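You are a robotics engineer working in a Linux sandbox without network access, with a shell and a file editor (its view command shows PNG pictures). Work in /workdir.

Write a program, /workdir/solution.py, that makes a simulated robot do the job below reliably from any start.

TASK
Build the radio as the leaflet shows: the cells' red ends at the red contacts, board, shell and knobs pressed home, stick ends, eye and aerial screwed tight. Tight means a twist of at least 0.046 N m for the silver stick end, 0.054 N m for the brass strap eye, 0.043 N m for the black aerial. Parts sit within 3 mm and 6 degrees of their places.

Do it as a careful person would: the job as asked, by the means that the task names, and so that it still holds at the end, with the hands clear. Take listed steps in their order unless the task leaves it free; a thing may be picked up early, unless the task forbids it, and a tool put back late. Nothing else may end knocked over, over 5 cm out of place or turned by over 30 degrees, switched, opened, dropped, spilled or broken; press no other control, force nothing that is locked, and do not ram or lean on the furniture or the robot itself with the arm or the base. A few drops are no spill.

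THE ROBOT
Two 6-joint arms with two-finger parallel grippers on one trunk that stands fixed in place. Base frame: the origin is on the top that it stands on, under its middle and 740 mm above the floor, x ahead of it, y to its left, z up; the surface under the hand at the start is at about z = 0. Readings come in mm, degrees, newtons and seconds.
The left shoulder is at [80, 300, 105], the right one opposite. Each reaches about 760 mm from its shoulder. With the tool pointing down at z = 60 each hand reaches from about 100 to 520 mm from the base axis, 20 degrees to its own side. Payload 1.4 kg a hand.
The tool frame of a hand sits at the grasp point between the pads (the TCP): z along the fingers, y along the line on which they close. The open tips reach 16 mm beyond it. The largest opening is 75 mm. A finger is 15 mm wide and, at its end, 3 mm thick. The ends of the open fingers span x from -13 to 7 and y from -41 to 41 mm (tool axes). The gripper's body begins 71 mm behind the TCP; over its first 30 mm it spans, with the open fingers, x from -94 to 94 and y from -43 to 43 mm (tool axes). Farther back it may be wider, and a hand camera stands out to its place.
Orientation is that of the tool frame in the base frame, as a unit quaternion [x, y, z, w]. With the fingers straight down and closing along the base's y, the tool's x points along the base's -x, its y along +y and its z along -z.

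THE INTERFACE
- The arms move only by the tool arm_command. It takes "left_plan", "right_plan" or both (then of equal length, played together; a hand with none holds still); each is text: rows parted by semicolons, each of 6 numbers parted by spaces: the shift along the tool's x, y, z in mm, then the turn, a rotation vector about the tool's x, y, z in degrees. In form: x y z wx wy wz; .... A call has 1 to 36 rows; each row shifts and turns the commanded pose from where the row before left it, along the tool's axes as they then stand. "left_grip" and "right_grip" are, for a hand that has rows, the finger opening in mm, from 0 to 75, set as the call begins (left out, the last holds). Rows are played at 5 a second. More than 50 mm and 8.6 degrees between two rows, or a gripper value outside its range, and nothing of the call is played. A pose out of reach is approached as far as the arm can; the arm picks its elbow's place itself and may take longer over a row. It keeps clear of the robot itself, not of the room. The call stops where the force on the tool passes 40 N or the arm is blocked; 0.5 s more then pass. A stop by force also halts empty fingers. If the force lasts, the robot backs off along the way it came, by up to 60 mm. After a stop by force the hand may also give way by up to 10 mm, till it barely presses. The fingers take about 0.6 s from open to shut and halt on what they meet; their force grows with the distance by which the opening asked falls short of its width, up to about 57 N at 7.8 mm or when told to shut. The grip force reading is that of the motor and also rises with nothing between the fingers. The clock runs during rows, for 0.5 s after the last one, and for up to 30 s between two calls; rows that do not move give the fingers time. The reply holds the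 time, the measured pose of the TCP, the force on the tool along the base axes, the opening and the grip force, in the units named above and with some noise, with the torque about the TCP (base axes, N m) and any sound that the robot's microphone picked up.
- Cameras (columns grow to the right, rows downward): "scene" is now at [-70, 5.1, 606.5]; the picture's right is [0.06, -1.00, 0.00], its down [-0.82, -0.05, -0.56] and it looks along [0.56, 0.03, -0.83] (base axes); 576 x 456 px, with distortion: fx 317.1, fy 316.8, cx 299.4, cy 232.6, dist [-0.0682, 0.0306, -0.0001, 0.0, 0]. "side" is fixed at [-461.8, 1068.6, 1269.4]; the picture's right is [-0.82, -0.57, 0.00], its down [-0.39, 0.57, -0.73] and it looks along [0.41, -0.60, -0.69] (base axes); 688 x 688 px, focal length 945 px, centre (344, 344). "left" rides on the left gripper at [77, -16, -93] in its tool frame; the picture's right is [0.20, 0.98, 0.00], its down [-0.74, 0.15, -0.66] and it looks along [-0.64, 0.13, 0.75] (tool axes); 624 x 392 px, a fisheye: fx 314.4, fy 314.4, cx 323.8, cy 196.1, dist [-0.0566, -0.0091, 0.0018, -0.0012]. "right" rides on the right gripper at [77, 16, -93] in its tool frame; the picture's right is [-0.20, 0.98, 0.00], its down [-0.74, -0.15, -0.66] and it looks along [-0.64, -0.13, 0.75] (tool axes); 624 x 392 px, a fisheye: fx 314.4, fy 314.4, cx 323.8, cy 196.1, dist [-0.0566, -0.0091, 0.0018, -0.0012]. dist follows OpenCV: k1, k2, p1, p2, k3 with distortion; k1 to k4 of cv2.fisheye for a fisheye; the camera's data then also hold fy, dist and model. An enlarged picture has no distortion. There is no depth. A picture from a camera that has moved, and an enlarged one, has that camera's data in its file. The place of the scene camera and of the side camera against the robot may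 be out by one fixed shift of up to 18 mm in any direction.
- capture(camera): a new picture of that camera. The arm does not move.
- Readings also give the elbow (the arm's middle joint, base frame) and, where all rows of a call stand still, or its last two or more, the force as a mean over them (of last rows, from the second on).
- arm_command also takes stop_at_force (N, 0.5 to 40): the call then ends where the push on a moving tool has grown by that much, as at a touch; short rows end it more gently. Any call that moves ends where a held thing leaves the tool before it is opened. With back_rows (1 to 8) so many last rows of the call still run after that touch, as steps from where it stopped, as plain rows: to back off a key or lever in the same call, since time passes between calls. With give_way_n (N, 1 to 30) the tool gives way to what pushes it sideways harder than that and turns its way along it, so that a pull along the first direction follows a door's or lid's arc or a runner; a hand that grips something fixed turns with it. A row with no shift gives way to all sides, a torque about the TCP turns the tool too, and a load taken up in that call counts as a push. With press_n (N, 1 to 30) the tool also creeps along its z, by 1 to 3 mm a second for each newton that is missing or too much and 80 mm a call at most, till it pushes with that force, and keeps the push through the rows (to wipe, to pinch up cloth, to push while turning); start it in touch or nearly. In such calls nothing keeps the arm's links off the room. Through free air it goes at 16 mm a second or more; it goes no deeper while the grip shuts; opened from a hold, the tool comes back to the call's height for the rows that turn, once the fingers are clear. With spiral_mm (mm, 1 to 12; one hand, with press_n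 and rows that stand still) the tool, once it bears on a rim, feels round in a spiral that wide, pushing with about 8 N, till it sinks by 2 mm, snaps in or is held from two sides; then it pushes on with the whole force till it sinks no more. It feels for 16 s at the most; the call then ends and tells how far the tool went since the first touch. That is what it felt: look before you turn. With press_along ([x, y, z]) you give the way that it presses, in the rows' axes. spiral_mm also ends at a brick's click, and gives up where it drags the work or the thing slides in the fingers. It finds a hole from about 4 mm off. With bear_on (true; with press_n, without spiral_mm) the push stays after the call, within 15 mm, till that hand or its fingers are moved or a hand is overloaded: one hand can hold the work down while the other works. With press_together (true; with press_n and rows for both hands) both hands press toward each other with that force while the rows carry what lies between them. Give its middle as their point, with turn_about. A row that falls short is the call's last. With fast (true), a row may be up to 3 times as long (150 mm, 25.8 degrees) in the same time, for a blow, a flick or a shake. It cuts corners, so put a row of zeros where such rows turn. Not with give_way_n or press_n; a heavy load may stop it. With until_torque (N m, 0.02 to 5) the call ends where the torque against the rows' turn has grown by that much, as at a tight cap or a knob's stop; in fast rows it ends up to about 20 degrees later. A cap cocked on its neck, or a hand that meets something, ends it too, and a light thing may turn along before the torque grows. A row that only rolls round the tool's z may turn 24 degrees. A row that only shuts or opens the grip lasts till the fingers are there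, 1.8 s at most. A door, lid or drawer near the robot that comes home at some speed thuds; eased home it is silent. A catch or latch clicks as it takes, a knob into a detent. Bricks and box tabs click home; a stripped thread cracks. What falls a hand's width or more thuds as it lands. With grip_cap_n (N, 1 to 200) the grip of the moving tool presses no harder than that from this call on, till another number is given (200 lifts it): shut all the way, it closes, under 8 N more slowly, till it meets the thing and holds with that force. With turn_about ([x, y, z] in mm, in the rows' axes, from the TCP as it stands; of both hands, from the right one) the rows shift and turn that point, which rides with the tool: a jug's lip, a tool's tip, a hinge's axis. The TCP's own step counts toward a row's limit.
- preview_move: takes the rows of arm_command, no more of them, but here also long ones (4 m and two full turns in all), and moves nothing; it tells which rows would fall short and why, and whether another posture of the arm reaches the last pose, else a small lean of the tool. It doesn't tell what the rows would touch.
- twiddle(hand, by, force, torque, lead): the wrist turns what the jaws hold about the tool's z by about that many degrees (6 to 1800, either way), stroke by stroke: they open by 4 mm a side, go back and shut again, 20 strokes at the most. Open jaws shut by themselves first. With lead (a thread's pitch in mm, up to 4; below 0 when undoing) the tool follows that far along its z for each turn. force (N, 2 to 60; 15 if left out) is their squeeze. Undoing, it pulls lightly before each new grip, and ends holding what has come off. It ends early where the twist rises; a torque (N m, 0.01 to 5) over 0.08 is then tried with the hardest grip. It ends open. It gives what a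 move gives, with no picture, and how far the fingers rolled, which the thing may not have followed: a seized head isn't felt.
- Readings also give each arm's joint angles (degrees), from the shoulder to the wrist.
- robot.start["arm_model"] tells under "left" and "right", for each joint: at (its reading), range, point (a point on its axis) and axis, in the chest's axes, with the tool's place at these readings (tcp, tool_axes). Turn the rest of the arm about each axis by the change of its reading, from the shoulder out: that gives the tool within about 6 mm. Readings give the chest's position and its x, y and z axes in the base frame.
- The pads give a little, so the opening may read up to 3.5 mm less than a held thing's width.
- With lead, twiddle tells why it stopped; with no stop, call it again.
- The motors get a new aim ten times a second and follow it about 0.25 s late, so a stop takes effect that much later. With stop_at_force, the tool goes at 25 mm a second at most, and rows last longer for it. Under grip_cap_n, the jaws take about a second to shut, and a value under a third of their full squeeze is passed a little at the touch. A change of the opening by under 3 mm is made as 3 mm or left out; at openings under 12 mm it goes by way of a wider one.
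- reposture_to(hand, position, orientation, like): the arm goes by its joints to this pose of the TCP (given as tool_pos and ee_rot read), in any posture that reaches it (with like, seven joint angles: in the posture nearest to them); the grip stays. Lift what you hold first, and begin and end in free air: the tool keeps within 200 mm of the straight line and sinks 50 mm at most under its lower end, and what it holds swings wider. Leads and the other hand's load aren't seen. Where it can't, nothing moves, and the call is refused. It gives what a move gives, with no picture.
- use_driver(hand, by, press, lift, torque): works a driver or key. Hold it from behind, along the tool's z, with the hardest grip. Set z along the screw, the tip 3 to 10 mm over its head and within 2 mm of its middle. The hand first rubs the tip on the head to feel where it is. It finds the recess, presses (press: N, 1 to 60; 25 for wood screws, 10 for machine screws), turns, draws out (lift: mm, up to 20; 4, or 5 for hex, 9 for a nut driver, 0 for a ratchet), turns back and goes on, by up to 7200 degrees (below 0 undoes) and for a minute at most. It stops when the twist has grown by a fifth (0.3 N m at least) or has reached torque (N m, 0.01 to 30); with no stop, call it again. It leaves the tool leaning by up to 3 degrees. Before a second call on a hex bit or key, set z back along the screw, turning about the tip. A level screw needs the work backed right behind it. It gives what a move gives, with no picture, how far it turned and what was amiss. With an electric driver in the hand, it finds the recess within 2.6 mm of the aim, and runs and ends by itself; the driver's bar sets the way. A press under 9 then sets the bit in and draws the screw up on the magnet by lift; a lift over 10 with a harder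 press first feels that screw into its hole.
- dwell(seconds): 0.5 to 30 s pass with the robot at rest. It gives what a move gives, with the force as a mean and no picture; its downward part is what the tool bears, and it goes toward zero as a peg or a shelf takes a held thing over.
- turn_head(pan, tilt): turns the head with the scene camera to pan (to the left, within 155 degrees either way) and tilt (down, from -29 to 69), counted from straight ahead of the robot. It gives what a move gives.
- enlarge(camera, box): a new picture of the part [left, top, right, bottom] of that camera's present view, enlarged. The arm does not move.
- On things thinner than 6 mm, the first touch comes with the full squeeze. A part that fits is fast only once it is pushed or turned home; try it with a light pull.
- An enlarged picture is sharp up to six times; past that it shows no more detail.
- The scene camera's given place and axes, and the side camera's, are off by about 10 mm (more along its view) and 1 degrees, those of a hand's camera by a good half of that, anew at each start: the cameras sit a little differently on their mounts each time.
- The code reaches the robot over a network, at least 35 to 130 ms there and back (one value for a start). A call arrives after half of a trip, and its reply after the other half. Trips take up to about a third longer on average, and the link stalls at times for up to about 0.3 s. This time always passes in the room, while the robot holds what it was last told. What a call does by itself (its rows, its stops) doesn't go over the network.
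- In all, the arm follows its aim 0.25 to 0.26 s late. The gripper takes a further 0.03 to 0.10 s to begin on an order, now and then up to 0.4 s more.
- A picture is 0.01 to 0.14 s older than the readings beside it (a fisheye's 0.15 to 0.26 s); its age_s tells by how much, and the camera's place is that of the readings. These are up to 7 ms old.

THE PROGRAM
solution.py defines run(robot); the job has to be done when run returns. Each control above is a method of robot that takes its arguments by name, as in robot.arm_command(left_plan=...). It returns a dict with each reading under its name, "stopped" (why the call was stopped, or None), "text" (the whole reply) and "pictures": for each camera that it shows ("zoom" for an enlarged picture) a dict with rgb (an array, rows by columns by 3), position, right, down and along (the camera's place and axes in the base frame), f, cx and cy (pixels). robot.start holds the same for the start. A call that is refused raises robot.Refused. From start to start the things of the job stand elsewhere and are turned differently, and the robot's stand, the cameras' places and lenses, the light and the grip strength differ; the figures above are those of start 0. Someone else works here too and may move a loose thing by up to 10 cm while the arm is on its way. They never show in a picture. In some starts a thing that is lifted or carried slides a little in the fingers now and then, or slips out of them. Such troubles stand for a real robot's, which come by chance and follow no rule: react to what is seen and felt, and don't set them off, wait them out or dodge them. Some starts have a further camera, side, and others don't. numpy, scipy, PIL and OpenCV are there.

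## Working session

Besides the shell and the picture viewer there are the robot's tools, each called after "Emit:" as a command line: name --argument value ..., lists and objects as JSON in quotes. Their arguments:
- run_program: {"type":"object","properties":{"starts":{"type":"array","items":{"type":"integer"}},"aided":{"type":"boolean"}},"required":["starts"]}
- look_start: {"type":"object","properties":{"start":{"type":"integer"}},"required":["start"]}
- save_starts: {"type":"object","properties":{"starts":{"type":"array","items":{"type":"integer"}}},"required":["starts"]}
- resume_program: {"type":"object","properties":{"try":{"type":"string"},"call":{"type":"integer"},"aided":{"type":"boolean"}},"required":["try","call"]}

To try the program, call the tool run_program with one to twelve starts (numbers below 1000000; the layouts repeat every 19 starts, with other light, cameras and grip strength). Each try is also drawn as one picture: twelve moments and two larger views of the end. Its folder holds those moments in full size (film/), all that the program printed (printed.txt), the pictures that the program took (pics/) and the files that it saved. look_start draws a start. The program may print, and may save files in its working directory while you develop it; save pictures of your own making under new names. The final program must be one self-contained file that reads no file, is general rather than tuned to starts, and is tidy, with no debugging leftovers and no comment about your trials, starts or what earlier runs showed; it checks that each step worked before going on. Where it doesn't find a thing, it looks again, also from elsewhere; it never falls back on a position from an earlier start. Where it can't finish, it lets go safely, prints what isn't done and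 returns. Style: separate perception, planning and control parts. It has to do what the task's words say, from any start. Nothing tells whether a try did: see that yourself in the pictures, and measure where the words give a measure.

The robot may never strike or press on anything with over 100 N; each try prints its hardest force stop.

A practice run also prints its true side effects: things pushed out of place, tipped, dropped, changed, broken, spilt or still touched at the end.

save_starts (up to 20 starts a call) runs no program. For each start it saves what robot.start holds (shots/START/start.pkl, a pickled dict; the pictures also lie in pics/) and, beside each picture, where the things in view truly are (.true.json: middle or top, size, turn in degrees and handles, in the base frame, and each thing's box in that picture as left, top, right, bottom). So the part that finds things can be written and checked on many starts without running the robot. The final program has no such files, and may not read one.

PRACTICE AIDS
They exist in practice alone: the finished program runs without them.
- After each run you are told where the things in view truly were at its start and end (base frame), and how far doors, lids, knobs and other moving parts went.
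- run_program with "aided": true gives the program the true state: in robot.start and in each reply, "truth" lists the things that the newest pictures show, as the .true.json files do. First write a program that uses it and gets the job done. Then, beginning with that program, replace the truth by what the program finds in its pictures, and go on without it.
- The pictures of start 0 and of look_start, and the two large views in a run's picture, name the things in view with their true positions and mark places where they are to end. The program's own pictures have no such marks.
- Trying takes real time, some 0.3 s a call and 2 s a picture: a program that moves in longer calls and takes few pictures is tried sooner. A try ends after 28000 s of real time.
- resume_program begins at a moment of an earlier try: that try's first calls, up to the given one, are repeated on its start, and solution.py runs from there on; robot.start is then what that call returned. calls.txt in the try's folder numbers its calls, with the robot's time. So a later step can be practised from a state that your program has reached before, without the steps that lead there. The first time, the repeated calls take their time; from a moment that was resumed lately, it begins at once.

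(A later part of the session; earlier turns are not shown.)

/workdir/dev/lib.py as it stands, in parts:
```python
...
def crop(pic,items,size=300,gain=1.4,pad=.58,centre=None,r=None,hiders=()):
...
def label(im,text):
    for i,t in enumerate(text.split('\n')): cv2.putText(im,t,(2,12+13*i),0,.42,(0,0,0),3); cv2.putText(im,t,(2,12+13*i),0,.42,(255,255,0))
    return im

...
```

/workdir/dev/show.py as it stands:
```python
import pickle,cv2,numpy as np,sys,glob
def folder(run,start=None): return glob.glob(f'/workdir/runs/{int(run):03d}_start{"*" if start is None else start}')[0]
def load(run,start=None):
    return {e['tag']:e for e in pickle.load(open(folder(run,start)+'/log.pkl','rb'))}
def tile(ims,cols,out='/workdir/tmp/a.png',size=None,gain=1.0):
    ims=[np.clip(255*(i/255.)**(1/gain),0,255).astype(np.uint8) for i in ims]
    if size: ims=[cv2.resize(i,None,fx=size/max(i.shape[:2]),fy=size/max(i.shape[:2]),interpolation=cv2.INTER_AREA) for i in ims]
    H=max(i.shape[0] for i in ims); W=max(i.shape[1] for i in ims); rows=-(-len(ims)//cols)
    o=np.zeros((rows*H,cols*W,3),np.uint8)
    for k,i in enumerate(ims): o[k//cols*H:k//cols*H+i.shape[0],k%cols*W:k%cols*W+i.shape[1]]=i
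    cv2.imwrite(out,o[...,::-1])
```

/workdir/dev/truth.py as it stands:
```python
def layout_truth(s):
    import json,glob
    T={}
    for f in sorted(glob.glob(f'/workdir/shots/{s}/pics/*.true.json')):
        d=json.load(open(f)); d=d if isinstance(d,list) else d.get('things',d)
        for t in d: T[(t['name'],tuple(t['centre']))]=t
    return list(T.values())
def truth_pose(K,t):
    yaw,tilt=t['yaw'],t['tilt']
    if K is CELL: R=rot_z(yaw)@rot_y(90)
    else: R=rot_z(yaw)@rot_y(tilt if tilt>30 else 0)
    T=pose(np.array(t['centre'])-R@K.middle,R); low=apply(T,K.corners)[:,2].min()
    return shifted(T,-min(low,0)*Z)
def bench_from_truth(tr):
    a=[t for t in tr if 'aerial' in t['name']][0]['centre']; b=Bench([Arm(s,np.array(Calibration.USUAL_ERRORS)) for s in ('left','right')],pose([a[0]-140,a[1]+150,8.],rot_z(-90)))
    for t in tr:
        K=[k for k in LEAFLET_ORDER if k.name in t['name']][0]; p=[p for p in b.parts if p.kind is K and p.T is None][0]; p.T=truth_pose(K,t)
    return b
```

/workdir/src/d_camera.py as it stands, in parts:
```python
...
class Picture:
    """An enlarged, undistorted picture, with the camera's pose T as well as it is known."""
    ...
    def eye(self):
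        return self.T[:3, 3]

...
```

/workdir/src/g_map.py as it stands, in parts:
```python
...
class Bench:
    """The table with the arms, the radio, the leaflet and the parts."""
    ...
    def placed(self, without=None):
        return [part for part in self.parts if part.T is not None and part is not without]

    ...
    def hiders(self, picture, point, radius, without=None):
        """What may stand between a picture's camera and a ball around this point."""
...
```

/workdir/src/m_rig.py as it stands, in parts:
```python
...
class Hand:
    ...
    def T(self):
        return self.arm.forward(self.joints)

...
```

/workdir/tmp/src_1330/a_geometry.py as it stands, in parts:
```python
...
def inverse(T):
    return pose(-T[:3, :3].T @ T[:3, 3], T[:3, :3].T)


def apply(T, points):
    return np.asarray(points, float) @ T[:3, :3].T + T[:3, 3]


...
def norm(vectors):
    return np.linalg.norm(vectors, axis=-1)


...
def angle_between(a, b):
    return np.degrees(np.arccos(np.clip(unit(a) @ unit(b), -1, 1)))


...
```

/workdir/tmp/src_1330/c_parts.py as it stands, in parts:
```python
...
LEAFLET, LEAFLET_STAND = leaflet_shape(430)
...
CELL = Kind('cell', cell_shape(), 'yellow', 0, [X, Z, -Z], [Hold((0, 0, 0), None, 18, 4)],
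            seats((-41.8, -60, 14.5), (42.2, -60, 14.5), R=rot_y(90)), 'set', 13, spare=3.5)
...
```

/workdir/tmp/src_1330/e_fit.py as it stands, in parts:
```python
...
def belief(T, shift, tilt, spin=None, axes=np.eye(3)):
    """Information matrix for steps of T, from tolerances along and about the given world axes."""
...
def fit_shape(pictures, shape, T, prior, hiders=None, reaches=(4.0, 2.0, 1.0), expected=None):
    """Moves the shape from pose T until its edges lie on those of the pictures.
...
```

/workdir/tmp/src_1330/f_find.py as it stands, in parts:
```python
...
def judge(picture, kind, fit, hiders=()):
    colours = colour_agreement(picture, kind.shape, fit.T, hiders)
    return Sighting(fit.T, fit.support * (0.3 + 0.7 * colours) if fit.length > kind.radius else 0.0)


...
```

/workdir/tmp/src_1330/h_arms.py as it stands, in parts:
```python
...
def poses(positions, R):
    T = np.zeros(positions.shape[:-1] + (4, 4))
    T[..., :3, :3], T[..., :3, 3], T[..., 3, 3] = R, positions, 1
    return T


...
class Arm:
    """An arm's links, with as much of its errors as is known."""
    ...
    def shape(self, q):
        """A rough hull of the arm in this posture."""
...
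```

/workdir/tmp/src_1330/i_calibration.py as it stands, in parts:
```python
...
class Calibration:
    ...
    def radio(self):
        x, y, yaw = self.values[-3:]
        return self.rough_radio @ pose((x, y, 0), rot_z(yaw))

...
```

Emit:
run_program --starts '[57,58,59,60,61,62,63,64,65,66]'

```text
start 57: the program ran to its end; ended at 176 s after 126 calls; force stops 0; side effects: none; picture: runs/021_start57/film.png
truly, at the start (base frame, mm): yellow cell middle [173.0, -56.0, 17.0], turned 21.0 degrees; yellow cell middle [249.0, -104.0, 17.0], turned 87.0 degrees; black display middle [157.0, -147.0, 22.0], turned -92.0 degrees; purple radio module middle [260.0, -326.0, 30.0], turned -84.0 degrees; red gimbal middle [453.0, 170.0, 32.0], turned 61.0 degrees; orange switch middle [159.0, -356.0, 8.0], turned -31.0 degrees; blue gimbal middle [418.0, -317.0, 32.0], turned 173.0 degrees; orange switch middle [221.0, -184.0, 32.0], turned -15.0 degrees; green main board middle [271.0, -179.0, 15.0], turned 95.0 degrees; white front shell middle [306.0, 365.0, 21.0], turned 139.0 degrees; silver stick end middle [353.0, -224.0, 14.0], turned -101.0 degrees; black knob middle [159.0, 158.0, 16.0], turned 176.0 degrees; silver stick end middle [370.0, -308.0, 14.0], turned -109.0 degrees; black knob middle [255.0, 225.0, 16.0], turned -90.0 degrees; brass strap eye middle [310.0, 225.0, 21.0], turned -90.0 degrees; black aerial middle [405.0, -60.0, 48.0], turned -90.0 degrees
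truly, at the end (base frame, mm): yellow cell middle [173.0, -56.0, 17.0], turned 21.0 degrees; yellow cell middle [249.0, -104.0, 17.0], turned 87.0 degrees; black display middle [157.0, -147.0, 22.0], turned -92.0 degrees; purple radio module middle [260.0, -326.0, 30.0], turned -84.0 degrees; red gimbal middle [453.0, 170.0, 32.0], turned 61.0 degrees; orange switch middle [159.0, -356.0, 8.0], turned -31.0 degrees; blue gimbal middle [418.0, -317.0, 32.0], turned 173.0 degrees; orange switch middle [221.0, -184.0, 32.0], turned -15.0 degrees; green main board middle [271.0, -179.0, 15.0], turned 95.0 degrees; white front shell middle [306.0, 365.0, 21.0], turned 139.0 degrees; silver stick end middle [353.0, -224.0, 14.0], turned -101.0 degrees; black knob middle [159.0, 158.0, 16.0], turned 176.0 degrees; silver stick end middle [370.0, -308.0, 14.0], turned -109.0 degrees; black knob middle [255.0, 225.0, 16.0], turned -90.0 degrees; brass strap eye middle [310.0, 225.0, 21.0], turned -90.0 degrees; black aerial middle [405.0, -60.0, 48.0], turned -90.0 degrees
survey 49 40 lost []
real 418 cpu 61

start 58: the program ran to its end; ended at 191 s after 122 calls; force stops 0; side effects: none; picture: runs/021_start58/film.png
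truly, at the start (base frame, mm): yellow cell middle [155.0, 31.0, 9.0], turned -68.0 degrees; yellow cell middle [300.0, -10.0, 17.0], turned -90.0 degrees; black display middle [207.0, -37.0, 22.0], turned 18.0 degrees; purple radio module middle [231.0, -278.0, 30.0], turned -60.0 degrees; red gimbal middle [466.0, 267.0, 32.0], turned -162.0 degrees; orange switch middle [347.0, -175.0, 32.0], turned -117.0 degrees; blue gimbal middle [378.0, -274.0, 32.0], turned 140.0 degrees; orange switch middle [359.0, -113.0, 32.0], turned 34.0 degrees; green main board middle [310.0, -110.0, 15.0], turned -90.0 degrees; white front shell middle [255.0, 448.0, 21.0], turned 45.0 degrees; silver stick end middle [405.0, -140.0, 14.0], turned -119.0 degrees; black knob middle [212.0, 252.0, 16.0], turned 89.0 degrees; silver stick end middle [336.0, -212.0, 14.0], turned 119.0 degrees; black knob middle [280.0, 282.0, 16.0], turned 175.0 degrees; brass strap eye middle [379.0, 261.0, 16.0], turned 180.0 degrees; black aerial middle [455.0, -10.0, 48.0], turned -90.0 degrees
truly, at the end (base frame, mm): yellow cell middle [155.0, 31.0, 9.0], turned -68.0 degrees; yellow cell middle [300.0, -10.0, 17.0], turned -90.0 degrees; black display middle [207.0, -37.0, 22.0], turned 18.0 degrees; purple radio module middle [231.0, -278.0, 30.0], turned -60.0 degrees; red gimbal middle [466.0, 267.0, 32.0], turned -162.0 degrees; orange switch middle [347.0, -175.0, 32.0], turned -117.0 degrees; blue gimbal middle [378.0, -274.0, 32.0], turned 140.0 degrees; orange switch middle [359.0, -113.0, 32.0], turned 34.0 degrees; green main board middle [310.0, -110.0, 15.0], turned -90.0 degrees; white front shell middle [255.0, 448.0, 21.0], turned 45.0 degrees; silver stick end middle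 [405.0, -140.0, 14.0], turned -119.0 degrees; black knob middle [212.0, 252.0, 16.0], turned 89.0 degrees; silver stick end middle [336.0, -212.0, 14.0], turned 119.0 degrees; black knob middle [280.0, 282.0, 16.0], turned 175.0 degrees; brass strap eye middle [379.0, 261.0, 16.0], turned 180.0 degrees; black aerial middle [455.0, -10.0, 48.0], turned -90.0 degrees
survey 44 51 lost []
real 480 cpu 80

start 59: the program ran to its end; ended at 218 s after 138 calls; force stops 0; side effects: none; picture: runs/021_start59/film.png
truly, at the start (base frame, mm): yellow cell middle [200.0, -10.0, 17.0], turned -90.0 degrees; yellow cell middle [250.0, -10.0, 17.0], turned -90.0 degrees; black display middle [297.0, -273.0, 22.0], turned -179.0 degrees; purple radio module middle [186.0, -227.0, 30.0], turned -24.0 degrees; red gimbal middle [408.0, 238.0, 32.0], turned -140.0 degrees; orange switch middle [167.0, -32.0, 32.0], turned -150.0 degrees; blue gimbal middle [391.0, -183.0, 32.0], turned -140.0 degrees; orange switch middle [354.0, -101.0, 32.0], turned 112.0 degrees; green main board middle [252.0, -123.0, 15.0], turned -32.0 degrees; white front shell middle [232.0, 501.0, 21.0], turned -50.0 degrees; silver stick end middle [334.0, -194.0, 14.0], turned -68.0 degrees; black knob middle [216.0, 257.0, 16.0], turned -136.0 degrees; silver stick end middle [385.0, -253.0, 14.0], turned -172.0 degrees; black knob middle [248.0, 316.0, 16.0], turned 71.0 degrees; brass strap eye middle [377.0, 316.0, 16.0], turned -93.0 degrees; black aerial middle [405.0, -10.0, 48.0], turned -90.0 degrees
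truly, at the end (base frame, mm): yellow cell middle [200.0, -10.0, 17.0], turned -90.0 degrees; yellow cell middle [250.0, -10.0, 17.0], turned -90.0 degrees; black display middle [297.0, -273.0, 22.0], turned -179.0 degrees; purple radio module middle [186.0, -227.0, 30.0], turned -24.0 degrees; red gimbal middle [408.0, 238.0, 32.0], turned -140.0 degrees; orange switch middle [167.0, -32.0, 32.0], turned -150.0 degrees; blue gimbal middle [391.0, -183.0, 32.0], turned -140.0 degrees; orange switch middle [354.0, -101.0, 32.0], turned 112.0 degrees; green main board middle [252.0, -123.0, 15.0], turned -32.0 degrees; white front shell middle [232.0, 501.0, 21.0], turned -50.0 degrees; silver stick end middle [334.0, -194.0, 14.0], turned -68.0 degrees; black knob middle [216.0, 257.0, 16.0], turned -136.0 degrees; silver stick end middle [385.0, -253.0, 14.0], turned -172.0 degrees; black knob middle [248.0, 316.0, 16.0], turned 71.0 degrees; brass strap eye middle [377.0, 316.0, 16.0], turned -93.0 degrees; black aerial middle [405.0, -10.0, 48.0], turned -90.0 degrees
survey 61 76 lost []
real 526 cpu 97

start 60: the program ran to its end; ended at 206 s after 148 calls; force stops 0; side effects: none; picture: runs/021_start60/film.png
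truly, at the start (base frame, mm): yellow cell middle [200.0, 40.0, 17.0], turned -90.0 degrees; yellow cell middle [250.0, 40.0, 17.0], turned -90.0 degrees; black display middle [172.0, -44.0, 22.0], turned 47.0 degrees; purple radio module middle [167.0, -166.0, 30.0], turned -36.0 degrees; red gimbal middle [391.0, 91.0, 32.0], turned 101.0 degrees; orange switch middle [297.0, -34.0, 32.0], turned -150.0 degrees; blue gimbal middle [394.0, -186.0, 32.0], turned 54.0 degrees; orange switch middle [170.0, -262.0, 10.0], turned -9.0 degrees; green main board middle [250.0, -32.0, 15.0], turned -108.0 degrees; white front shell middle [336.0, 537.0, 21.0], turned -89.0 degrees; silver stick end middle [390.0, -99.0, 14.0], turned 70.0 degrees; black knob middle [159.0, 329.0, 16.0], turned -117.0 degrees; silver stick end middle [305.0, -244.0, 6.0], turned -50.0 degrees; black knob middle [255.0, 325.0, 16.0], turned -90.0 degrees; brass strap eye middle [377.0, 337.0, 16.0], turned -10.0 degrees; black aerial middle [405.0, 40.0, 48.0], turned -90.0 degrees
truly, at the end (base frame, mm): yellow cell middle [200.0, 40.0, 17.0], turned -90.0 degrees; yellow cell middle [250.0, 40.0, 17.0], turned -90.0 degrees; black display middle [172.0, -44.0, 22.0], turned 47.0 degrees; purple radio module middle [167.0, -166.0, 30.0], turned -36.0 degrees; red gimbal middle [391.0, 91.0, 32.0], turned 101.0 degrees; orange switch middle [297.0, -34.0, 32.0], turned -150.0 degrees; blue gimbal middle [394.0, -186.0, 32.0], turned 54.0 degrees; orange switch middle [170.0, -262.0, 10.0], turned -9.0 degrees; green main board middle [250.0, -32.0, 15.0], turned -108.0 degrees; white front shell middle [336.0, 537.0, 21.0], turned -89.0 degrees; silver stick end middle [390.0,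 -99.0, 14.0], turned 70.0 degrees; black knob middle [159.0, 329.0, 16.0], turned -117.0 degrees; silver stick end middle [305.0, -244.0, 6.0], turned -50.0 degrees; black knob middle [255.0, 325.0, 16.0], turned -90.0 degrees; brass strap eye middle [377.0, 337.0, 16.0], turned -10.0 degrees; black aerial middle [405.0, 40.0, 48.0], turned -90.0 degrees
survey 72 72 lost []
real 504 cpu 94

start 61: the program ran to its end; ended at 180 s after 113 calls; force stops 0; side effects: none; picture: runs/021_start61/film.png
truly, at the start (base frame, mm): yellow cell middle [154.0, -24.0, 9.0], turned -108.0 degrees; yellow cell middle [300.0, -110.0, 17.0], turned -90.0 degrees; black display middle [484.0, -222.0, 22.0], turned -62.0 degrees; purple radio module middle [307.0, -375.0, 30.0], turned -103.0 degrees; red gimbal middle [483.0, 0.0, 32.0], turned 103.0 degrees; orange switch middle [444.0, -377.0, 32.0], turned -159.0 degrees; blue gimbal middle [223.0, -358.0, 32.0], turned 156.0 degrees; orange switch middle [474.0, -311.0, 32.0], turned -30.0 degrees; green main board middle [310.0, -210.0, 15.0], turned -90.0 degrees; white front shell middle [322.0, 383.0, 21.0], turned 45.0 degrees; silver stick end middle [397.0, -245.0, 14.0], turned -160.0 degrees; black knob middle [250.0, 175.0, 16.0], turned -90.0 degrees; silver stick end middle [413.0, -323.0, 14.0], turned -104.0 degrees; black knob middle [302.0, 193.0, 16.0], turned 83.0 degrees; brass strap eye middle [436.0, 219.0, 16.0], turned -29.0 degrees; black aerial middle [455.0, -110.0, 48.0], turned -90.0 degrees
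truly, at the end (base frame, mm): yellow cell middle [154.0, -24.0, 9.0], turned -108.0 degrees; yellow cell middle [300.0, -110.0, 17.0], turned -90.0 degrees; black display middle [484.0, -222.0, 22.0], turned -62.0 degrees; purple radio module middle [307.0, -375.0, 30.0], turned -103.0 degrees; red gimbal middle [483.0, 0.0, 32.0], turned 103.0 degrees; orange switch middle [444.0, -377.0, 32.0], turned -159.0 degrees; blue gimbal middle [223.0, -358.0, 32.0], turned 156.0 degrees; orange switch middle [474.0, -311.0, 32.0], turned -30.0 degrees; green main board middle [310.0, -210.0, 15.0], turned -90.0 degrees; white front shell middle [322.0, 383.0, 21.0], turned 45.0 degrees; silver stick end middle [397.0, -245.0, 14.0], turned -160.0 degrees; black knob middle [250.0, 175.0, 16.0], turned -90.0 degrees; silver stick end middle [413.0, -323.0, 14.0], turned -104.0 degrees; black knob middle [302.0, 193.0, 16.0], turned 83.0 degrees; brass strap eye middle [436.0, 219.0, 16.0], turned -29.0 degrees; black aerial middle [455.0, -110.0, 48.0], turned -90.0 degrees
survey 36 55 lost []
real 451 cpu 75

start 62: the program ran to its end; ended at 171 s after 123 calls; force stops 0; side effects: none; picture: runs/021_start62/film.png
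truly, at the start (base frame, mm): yellow cell middle [160.0, -69.0, 17.0], turned 168.0 degrees; yellow cell middle [250.0, -60.0, 17.0], turned -90.0 degrees; black display middle [397.0, -189.0, 22.0], turned 94.0 degrees; purple radio module middle [305.0, -300.0, 30.0], turned 18.0 degrees; red gimbal middle [438.0, 116.0, 32.0], turned -29.0 degrees; orange switch middle [208.0, -316.0, 32.0], turned -3.0 degrees; blue gimbal middle [139.0, -232.0, 29.0], turned 141.0 degrees; orange switch middle [326.0, -149.0, 32.0], turned 54.0 degrees; green main board middle [260.0, -186.0, 15.0], turned 119.0 degrees; white front shell middle [301.0, 451.0, 21.0], turned 29.0 degrees; silver stick end middle [343.0, -229.0, 14.0], turned 122.0 degrees; black knob middle [143.0, 235.0, 8.0], turned -88.0 degrees; silver stick end middle [375.0, -257.0, 14.0], turned -81.0 degrees; black knob middle [255.0, 225.0, 16.0], turned -90.0 degrees; brass strap eye middle [357.0, 273.0, 16.0], turned -127.0 degrees; black aerial middle [405.0, -60.0, 48.0], turned -90.0 degrees
truly, at the end (base frame, mm): yellow cell middle [160.0, -69.0, 17.0], turned 168.0 degrees; yellow cell middle [250.0, -60.0, 17.0], turned -90.0 degrees; black display middle [397.0, -189.0, 22.0], turned 94.0 degrees; purple radio module middle [305.0, -300.0, 30.0], turned 18.0 degrees; red gimbal middle [438.0, 116.0, 32.0], turned -29.0 degrees; orange switch middle [208.0, -316.0, 32.0], turned -3.0 degrees; blue gimbal middle [139.0, -232.0, 29.0], turned 141.0 degrees; orange switch middle [326.0, -149.0, 32.0], turned 54.0 degrees; green main board middle [260.0, -186.0, 15.0], turned 119.0 degrees; white front shell middle [301.0, 451.0, 21.0], turned 29.0 degrees; silver stick end middle [343.0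, -229.0, 14.0], turned 122.0 degrees; black knob middle [143.0, 235.0, 8.0], turned -88.0 degrees; silver stick end middle [375.0, -257.0, 14.0], turned -81.0 degrees; black knob middle [255.0, 225.0, 16.0], turned -90.0 degrees; brass strap eye middle [357.0, 273.0, 16.0], turned -127.0 degrees; black aerial middle [405.0, -60.0, 48.0], turned -90.0 degrees
survey 47 45 lost []
real 426 cpu 68

start 63: the program ran to its end; ended at 184 s after 123 calls; force stops 0; side effects: none; picture: runs/021_start63/film.png
truly, at the start (base frame, mm): yellow cell middle [65.0, -14.0, 9.0], turned 99.0 degrees; yellow cell middle [250.0, -60.0, 17.0], turned -90.0 degrees; black display middle [392.0, -217.0, 22.0], turned 69.0 degrees; purple radio module middle [142.0, -108.0, 27.0], turned -11.0 degrees; red gimbal middle [425.0, 57.0, 32.0], turned -98.0 degrees; orange switch middle [216.0, -300.0, 32.0], turned 176.0 degrees; blue gimbal middle [410.0, -306.0, 32.0], turned -19.0 degrees; orange switch middle [349.0, -292.0, 32.0], turned -159.0 degrees; green main board middle [224.0, -143.0, 15.0], turned -48.0 degrees; white front shell middle [264.0, 350.0, 21.0], turned 87.0 degrees; silver stick end middle [319.0, -205.0, 14.0], turned 85.0 degrees; black knob middle [137.0, 256.0, 8.0], turned -94.0 degrees; silver stick end middle [297.0, -261.0, 14.0], turned 130.0 degrees; black knob middle [196.0, 227.0, 16.0], turned 130.0 degrees; brass strap eye middle [310.0, 225.0, 21.0], turned -90.0 degrees; black aerial middle [405.0, -60.0, 48.0], turned -90.0 degrees
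truly, at the end (base frame, mm): yellow cell middle [65.0, -14.0, 9.0], turned 99.0 degrees; yellow cell middle [250.0, -60.0, 17.0], turned -90.0 degrees; black display middle [392.0, -217.0, 22.0], turned 69.0 degrees; purple radio module middle [142.0, -108.0, 27.0], turned -11.0 degrees; red gimbal middle [425.0, 57.0, 32.0], turned -98.0 degrees; orange switch middle [216.0, -300.0, 32.0], turned 176.0 degrees; blue gimbal middle [410.0, -306.0, 32.0], turned -19.0 degrees; orange switch middle [349.0, -292.0, 32.0], turned -159.0 degrees; green main board middle [224.0, -143.0, 15.0], turned -48.0 degrees; white front shell middle [264.0, 350.0, 21.0], turned 87.0 degrees; silver stick end middle [319.0, -205.0, 14.0], turned 85.0 degrees; black knob middle [137.0, 256.0, 8.0], turned -94.0 degrees; silver stick end middle [297.0, -261.0, 14.0], turned 130.0 degrees; black knob middle [196.0, 227.0, 16.0], turned 130.0 degrees; brass strap eye middle [310.0, 225.0, 21.0], turned -90.0 degrees; black aerial middle [405.0, -60.0, 48.0], turned -90.0 degrees
survey 46 48 lost []
real 460 cpu 76

start 64: the program ran to its end; ended at 177 s after 112 calls; force stops 0; side effects: none; picture: runs/021_start64/film.png
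truly, at the start (base frame, mm): yellow cell middle [250.0, -110.0, 17.0], turned -90.0 degrees; yellow cell middle [270.0, -96.0, 17.0], turned 89.0 degrees; black display middle [466.0, -349.0, 22.0], turned 158.0 degrees; purple radio module middle [483.0, -184.0, 30.0], turned 179.0 degrees; red gimbal middle [442.0, 88.0, 32.0], turned -50.0 degrees; orange switch middle [237.0, -357.0, 32.0], turned -180.0 degrees; blue gimbal middle [418.0, -234.0, 32.0], turned -134.0 degrees; orange switch middle [173.0, -273.0, 8.0], turned 159.0 degrees; green main board middle [288.0, -204.0, 15.0], turned -173.0 degrees; white front shell middle [268.0, 391.0, 21.0], turned 54.0 degrees; silver stick end middle [409.0, -298.0, 14.0], turned 179.0 degrees; black knob middle [196.0, 171.0, 8.0], turned -31.0 degrees; silver stick end middle [335.0, -363.0, 14.0], turned -103.0 degrees; black knob middle [284.0, 175.0, 16.0], turned 135.0 degrees; brass strap eye middle [330.0, 152.0, 16.0], turned -2.0 degrees; black aerial middle [455.0, -110.0, 48.0], turned -90.0 degrees
truly, at the end (base frame, mm): yellow cell middle [250.0, -110.0, 17.0], turned -90.0 degrees; yellow cell middle [270.0, -96.0, 17.0], turned 89.0 degrees; black display middle [466.0, -349.0, 22.0], turned 158.0 degrees; purple radio module middle [483.0, -184.0, 30.0], turned 179.0 degrees; red gimbal middle [442.0, 88.0, 32.0], turned -50.0 degrees; orange switch middle [237.0, -357.0, 32.0], turned -180.0 degrees; blue gimbal middle [418.0, -234.0, 32.0], turned -134.0 degrees; orange switch middle [173.0, -273.0, 8.0], turned 159.0 degrees; green main board middle [288.0, -204.0, 15.0], turned -173.0 degrees; white front shell middle [268.0, 391.0, 21.0], turned 54.0 degrees; silver stick end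 middle [409.0, -298.0, 14.0], turned 179.0 degrees; black knob middle [196.0, 171.0, 8.0], turned -31.0 degrees; silver stick end middle [335.0, -363.0, 14.0], turned -103.0 degrees; black knob middle [284.0, 175.0, 16.0], turned 135.0 degrees; brass strap eye middle [330.0, 152.0, 16.0], turned -2.0 degrees; black aerial middle [455.0, -110.0, 48.0], turned -90.0 degrees
survey 34 43 lost []
real 422 cpu 63

start 65: the program ran to its end; ended at 166 s after 112 calls; force stops 0; side effects: none; picture: runs/021_start65/film.png
truly, at the start (base frame, mm): yellow cell middle [217.0, -20.0, 17.0], turned -110.0 degrees; yellow cell middle [300.0, -10.0, 17.0], turned -90.0 degrees; black display middle [458.0, -93.0, 22.0], turned -101.0 degrees; purple radio module middle [336.0, -276.0, 30.0], turned 179.0 degrees; red gimbal middle [504.0, 156.0, 32.0], turned 24.0 degrees; orange switch middle [469.0, -214.0, 32.0], turned -4.0 degrees; blue gimbal middle [250.0, -197.0, 32.0], turned 112.0 degrees; orange switch middle [212.0, -115.0, 32.0], turned -155.0 degrees; green main board middle [283.0, -99.0, 15.0], turned 50.0 degrees; white front shell middle [325.0, 504.0, 21.0], turned -76.0 degrees; silver stick end middle [381.0, -194.0, 14.0], turned 161.0 degrees; black knob middle [268.0, 328.0, 16.0], turned 162.0 degrees; silver stick end middle [388.0, -259.0, 14.0], turned -91.0 degrees; black knob middle [305.0, 275.0, 16.0], turned -90.0 degrees; brass strap eye middle [394.0, 303.0, 16.0], turned 115.0 degrees; black aerial middle [455.0, -10.0, 48.0], turned -90.0 degrees
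truly, at the end (base frame, mm): yellow cell middle [217.0, -20.0, 17.0], turned -110.0 degrees; yellow cell middle [300.0, -10.0, 17.0], turned -90.0 degrees; black display middle [458.0, -93.0, 22.0], turned -101.0 degrees; purple radio module middle [336.0, -276.0, 30.0], turned 179.0 degrees; red gimbal middle [504.0, 156.0, 32.0], turned 24.0 degrees; orange switch middle [469.0, -214.0, 32.0], turned -4.0 degrees; blue gimbal middle [250.0, -197.0, 32.0], turned 112.0 degrees; orange switch middle [212.0, -115.0, 32.0], turned -155.0 degrees; green main board middle [283.0, -99.0, 15.0], turned 50.0 degrees; white front shell middle [325.0, 504.0, 21.0], turned -76.0 degrees; silver stick end middle [381.0, -194.0, 14.0], turned 161.0 degrees; black knob middle [268.0, 328.0, 16.0], turned 162.0 degrees; silver stick end middle [388.0, -259.0, 14.0], turned -91.0 degrees; black knob middle [305.0, 275.0, 16.0], turned -90.0 degrees; brass strap eye middle [394.0, 303.0, 16.0], turned 115.0 degrees; black aerial middle [455.0, -10.0, 48.0], turned -90.0 degrees
survey 35 39 lost []
real 413 cpu 60

start 66: the program ran to its end; ended at 160 s after 117 calls; force stops 0; side effects: none; picture: runs/021_start66/film.png
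truly, at the start (base frame, mm): yellow cell middle [250.0, 40.0, 17.0], turned -90.0 degrees; yellow cell middle [300.0, 40.0, 17.0], turned -90.0 degrees; black display middle [421.0, -41.0, 22.0], turned -71.0 degrees; purple radio module middle [267.0, -224.0, 30.0], turned -42.0 degrees; red gimbal middle [495.0, 146.0, 32.0], turned 14.0 degrees; orange switch middle [350.0, -196.0, 32.0], turned 77.0 degrees; blue gimbal middle [490.0, -100.0, 32.0], turned 50.0 degrees; orange switch middle [424.0, -121.0, 32.0], turned -17.0 degrees; green main board middle [310.0, -35.0, 15.0], turned 68.0 degrees; white front shell middle [310.0, 553.0, 21.0], turned 66.0 degrees; silver stick end middle [345.0, -134.0, 14.0], turned 144.0 degrees; black knob middle [233.0, 353.0, 16.0], turned 4.0 degrees; silver stick end middle [329.0, -245.0, 6.0], turned -91.0 degrees; black knob middle [305.0, 366.0, 16.0], turned 176.0 degrees; brass strap eye middle [355.0, 347.0, 16.0], turned 38.0 degrees; black aerial middle [455.0, 40.0, 48.0], turned -90.0 degrees
truly, at the end (base frame, mm): yellow cell middle [250.0, 40.0, 17.0], turned -90.0 degrees; yellow cell middle [300.0, 40.0, 17.0], turned -90.0 degrees; black display middle [421.0, -41.0, 22.0], turned -71.0 degrees; purple radio module middle [267.0, -224.0, 30.0], turned -42.0 degrees; red gimbal middle [495.0, 146.0, 32.0], turned 14.0 degrees; orange switch middle [350.0, -196.0, 32.0], turned 77.0 degrees; blue gimbal middle [490.0, -100.0, 32.0], turned 50.0 degrees; orange switch middle [424.0, -121.0, 32.0], turned -17.0 degrees; green main board middle [310.0, -35.0, 15.0], turned 68.0 degrees; white front shell middle [310.0, 553.0, 21.0], turned 66.0 degrees; silver stick end middle [345.0, -134.0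, 14.0], turned 144.0 degrees; black knob middle [233.0, 353.0, 16.0], turned 4.0 degrees; silver stick end middle [329.0, -245.0, 6.0], turned -91.0 degrees; black knob middle [305.0, 366.0, 16.0], turned 176.0 degrees; brass strap eye middle [355.0, 347.0, 16.0], turned 38.0 degrees; black aerial middle [455.0, 40.0, 48.0], turned -90.0 degrees
survey 42 42 lost []
real 410 cpu 58
```

```bash
cd /workdir
cat >> dev/lib.py <<'E'
def scene_log(run,s):
    from show import folder
    f=folder(run,s); L=pickle.load(open(f+'/log.pkl','rb')); d=pickle.load(open(sorted(glob.glob(f+'/state/*.pkl'))[0],'rb'))
    v=d['values']; arms=[Arm('left',v[:24].reshape(4,6)),Arm('right',v[24:48].reshape(4,6))]; b=Bench(arms,d['radio']); b.leaflet=(LEAFLET_STAND,d['leaflet'])
    for p,x in zip(b.parts,d['parts']): p.T,p.seat,p.sure=x
    pics=[]
    for e in L['pics'][L['n']:]:
        p=Picture(dict(rgb=cv2.imdecode(e['jpg'],1),f=e['f'],cx=e['centre'][0],cy=e['centre'][1]),e['T'],[(a.shape(q),np.eye(4),0.) for a,q in zip(arms,e['q'])]); p.point,p.radius=e['point'],e['radius']; pics.append(p)
    return b,pics
E
cat > tmp/s5.py <<'E'
exec(open('/workdir/dev/lib.py').read())
exec(open('/workdir/dev/truth.py').read())
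run=int(sys.argv[1]); ims=[]
for s in map(int,sys.argv[2:]):
    b,pics=scene_log(run,s); tr=layout_truth(s%19); true=bench_from_truth(tr); M=true.radio@inverse(b.radio); out=[]; E=[]
    for part,pic in zip(b.placed(),pics[-len(b.placed()):]):
        k=part.kind; c=apply(part.T,k.middle); t=min([t for t in tr if k.name in t['name']],key=lambda t:norm(apply(M,c)-t['centre'])); d=apply(M,c)-t['centre']; E.append(d)
        tilt=angle_between(part.T[:3,2],Z); bad=norm(d)>3.5 or (k is not CELL and abs(tilt-t['tilt'])>12)
        sc=judge(pic,k,fit_shape([pic],k.shape,part.T,belief(part.T,.5,.5),[b.hiders(pic,c,k.radius,part)],(1,)),b.hiders(pic,c,k.radius,part)).score
        if bad: out.append(f'{k.name} {d.round()} {tilt:.0f}/{t["tilt"]} s{sc:.2f}')
        if bad or sc<.5: ims.append(label(crop(pic,[(k.shape,part.T)],200,centre=c,r=k.radius*1.5+5),f'{s} {k.name} {sc:.2f}\n{norm(d):.0f} {tilt:.0f}/{t["tilt"]}'))
    print(s,'radio',(b.radio-true.radio)[:2,3],'med',np.median(E,0),' | '.join(out))
tile(ims,8)
E
export PYTHONPATH=$PYTHONPATH:/workdir/dev OMP_NUM_THREADS=1; python tmp/s5.py 21 57 58 59 60 61 62 63 64 65 66; grep -h "leaflet\|resid" runs/021*/trace.txt | cut -c14-100 | paste - - - 
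```

```text
57 radio [ 1.54 -1.87] med [-0.05 -0.11  0.01] switch [-2.  2.  3.] 89/90 s0.63
58 radio [19.47 -2.27] med [-0.03 -0.19  0.01] 
59 radio [-2.7  -3.19] med [-0.01 -0.22 -0.07] 
60 radio [3.27 4.3 ] med [-0.14 -0.16  0.02] knob [-1. -1.  1.] 98/0 s0.71
61 radio [-0.04  2.8 ] med [ 0.13 -0.21 -0.2 ] stick end [-263.  197.   13.] 176/90 s0.55
62 radio [-1.9   0.96] med [ 0.02 -0.19  0.04] strap eye [-116. -311.   17.] 90/90 s0.22
63 radio [-17.13   3.35] med [-0.21 -0.17 -0.09] cell [-9.  1. 15.] 89/2 s0.54 | radio module [ 2.  8. -8.] 95/15 s0.62 | strap eye [ -76. -292.   25.] 90/0 s0.15
64 radio [-3.67  6.54] med [-0.16 -0.19 -0.04] cell [-10.   4.  18.] 90/1 s0.68
65 radio [1.22 0.47] med [ 0.03 -0.19 -0.01] 
66 radio [-0.05  0.76] med [-0.04 -0.16 -0.04] 
  leaflet 0.58 [-51.18  11.2   12.12   0.85  -0.54  -1.57]	 resid [0.28 0.7  0.42 0.21 0.08 0.13]	 resid [0.31 0.27 0.15 0.11 0.05 0.09]
  leaflet 0.4 [ 48.57   6.14  -2.35   3.26  -5.4  -14.45]	 resid [0.76 0.86 0.28 0.17 0.16 0.24]	 resid [0.25 0.54 0.34 0.03 0.06 0.11]
  leaflet 0.59 [-11.69   6.23  12.39   0.52  -1.03  -1.43]	 resid [0.36 0.19 0.22 0.08 0.05 0.14]	 resid [0.43 0.45 0.33 0.02 0.1  0.11]
  leaflet 0.51 [16.6  -0.11  8.94  2.79 -2.18 -8.48]	 resid [0.35 0.33 0.22 0.04 0.09 0.06]	 resid [0.32 0.57 0.52 0.1  0.11 0.1 ]
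  leaflet 0.63 [ 87.68 -10.03  10.33   1.38   0.65  -1.74]	 resid [0.37 0.35 0.32 0.03 0.07 0.05]	 resid [0.42 0.19 0.29 0.05 0.1  0.05]
  leaflet 0.59 [-120.61  -20.83   12.43    0.95   -0.81   -1.87]	 resid [0.67 0.49 0.44 0.09 0.11 0.08]	 resid [0.11 0.34 0.18 0.06 0.07 0.07]
  leaflet 0.62 [-12.21   2.79  10.82   0.99  -0.72  -4.72]	 resid [0.5  0.38 0.51 0.13 0.14 0.06]	 resid [0.37 0.35 0.56 0.12 0.1  0.09]
  leaflet 0.54 [ 0.9  14.63 11.04  0.96  0.27 -0.03]	 resid [0.36 0.42 0.22 0.04 0.06 0.14]	 resid [0.41 0.36 0.37 0.05 0.1  0.08]
  leaflet 0.57 [-83.6   10.72  10.91   1.18  -0.42   1.28]	 resid [0.44 0.4  0.33 0.09 0.08 0.09]	 resid [0.35 0.23 0.22 0.04 0.07 0.09]
  leaflet 0.62 [-18.69  -8.74  10.32   1.55  -0.41   0.89]	 resid [0.22 0.17 0.42 0.1  0.14 0.1 ]	 resid [0.13 0.34 0.42 0.06 0.05 0.08]
```

View /workdir/tmp/a.png

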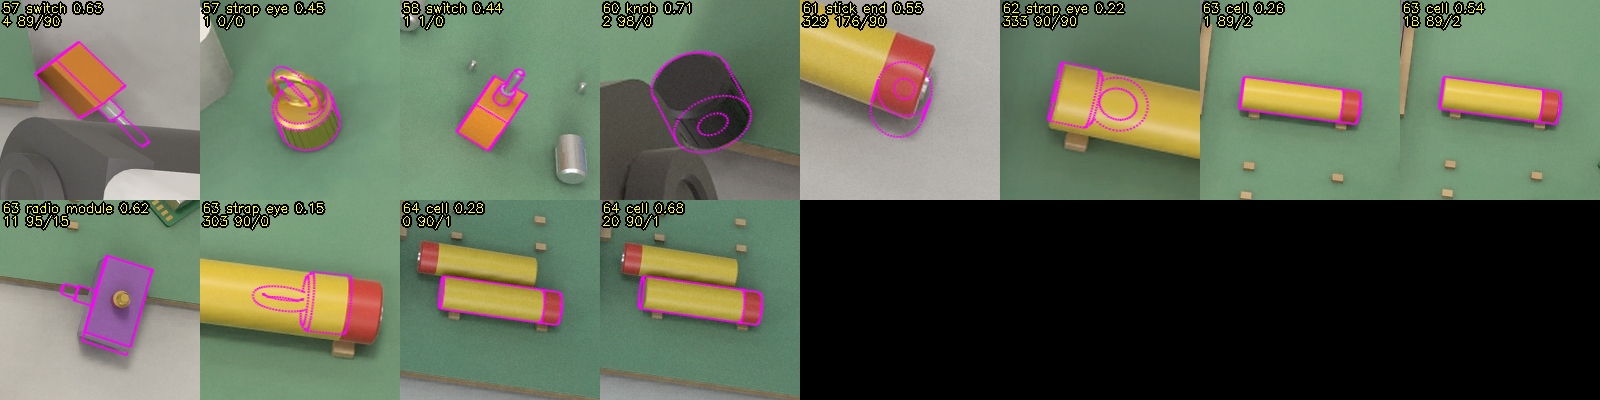

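```bash
cd /workdir; export PYTHONPATH=$PYTHONPATH:/workdir/dev; python - <<'E'
import glob,cv2,re
from show import tile
ims=[]
for s in (58,60,62):
    n=[l for l in open(f'runs/021_start{s}/trace.txt') if 'leaflet' in l][0][1:5]
    ims.append(cv2.imread(glob.glob(f'runs/021_start{s}/look/{int(n):04d}*')[0])[...,::-1])
tile(ims,3)
E
```

```text
(no output)
```

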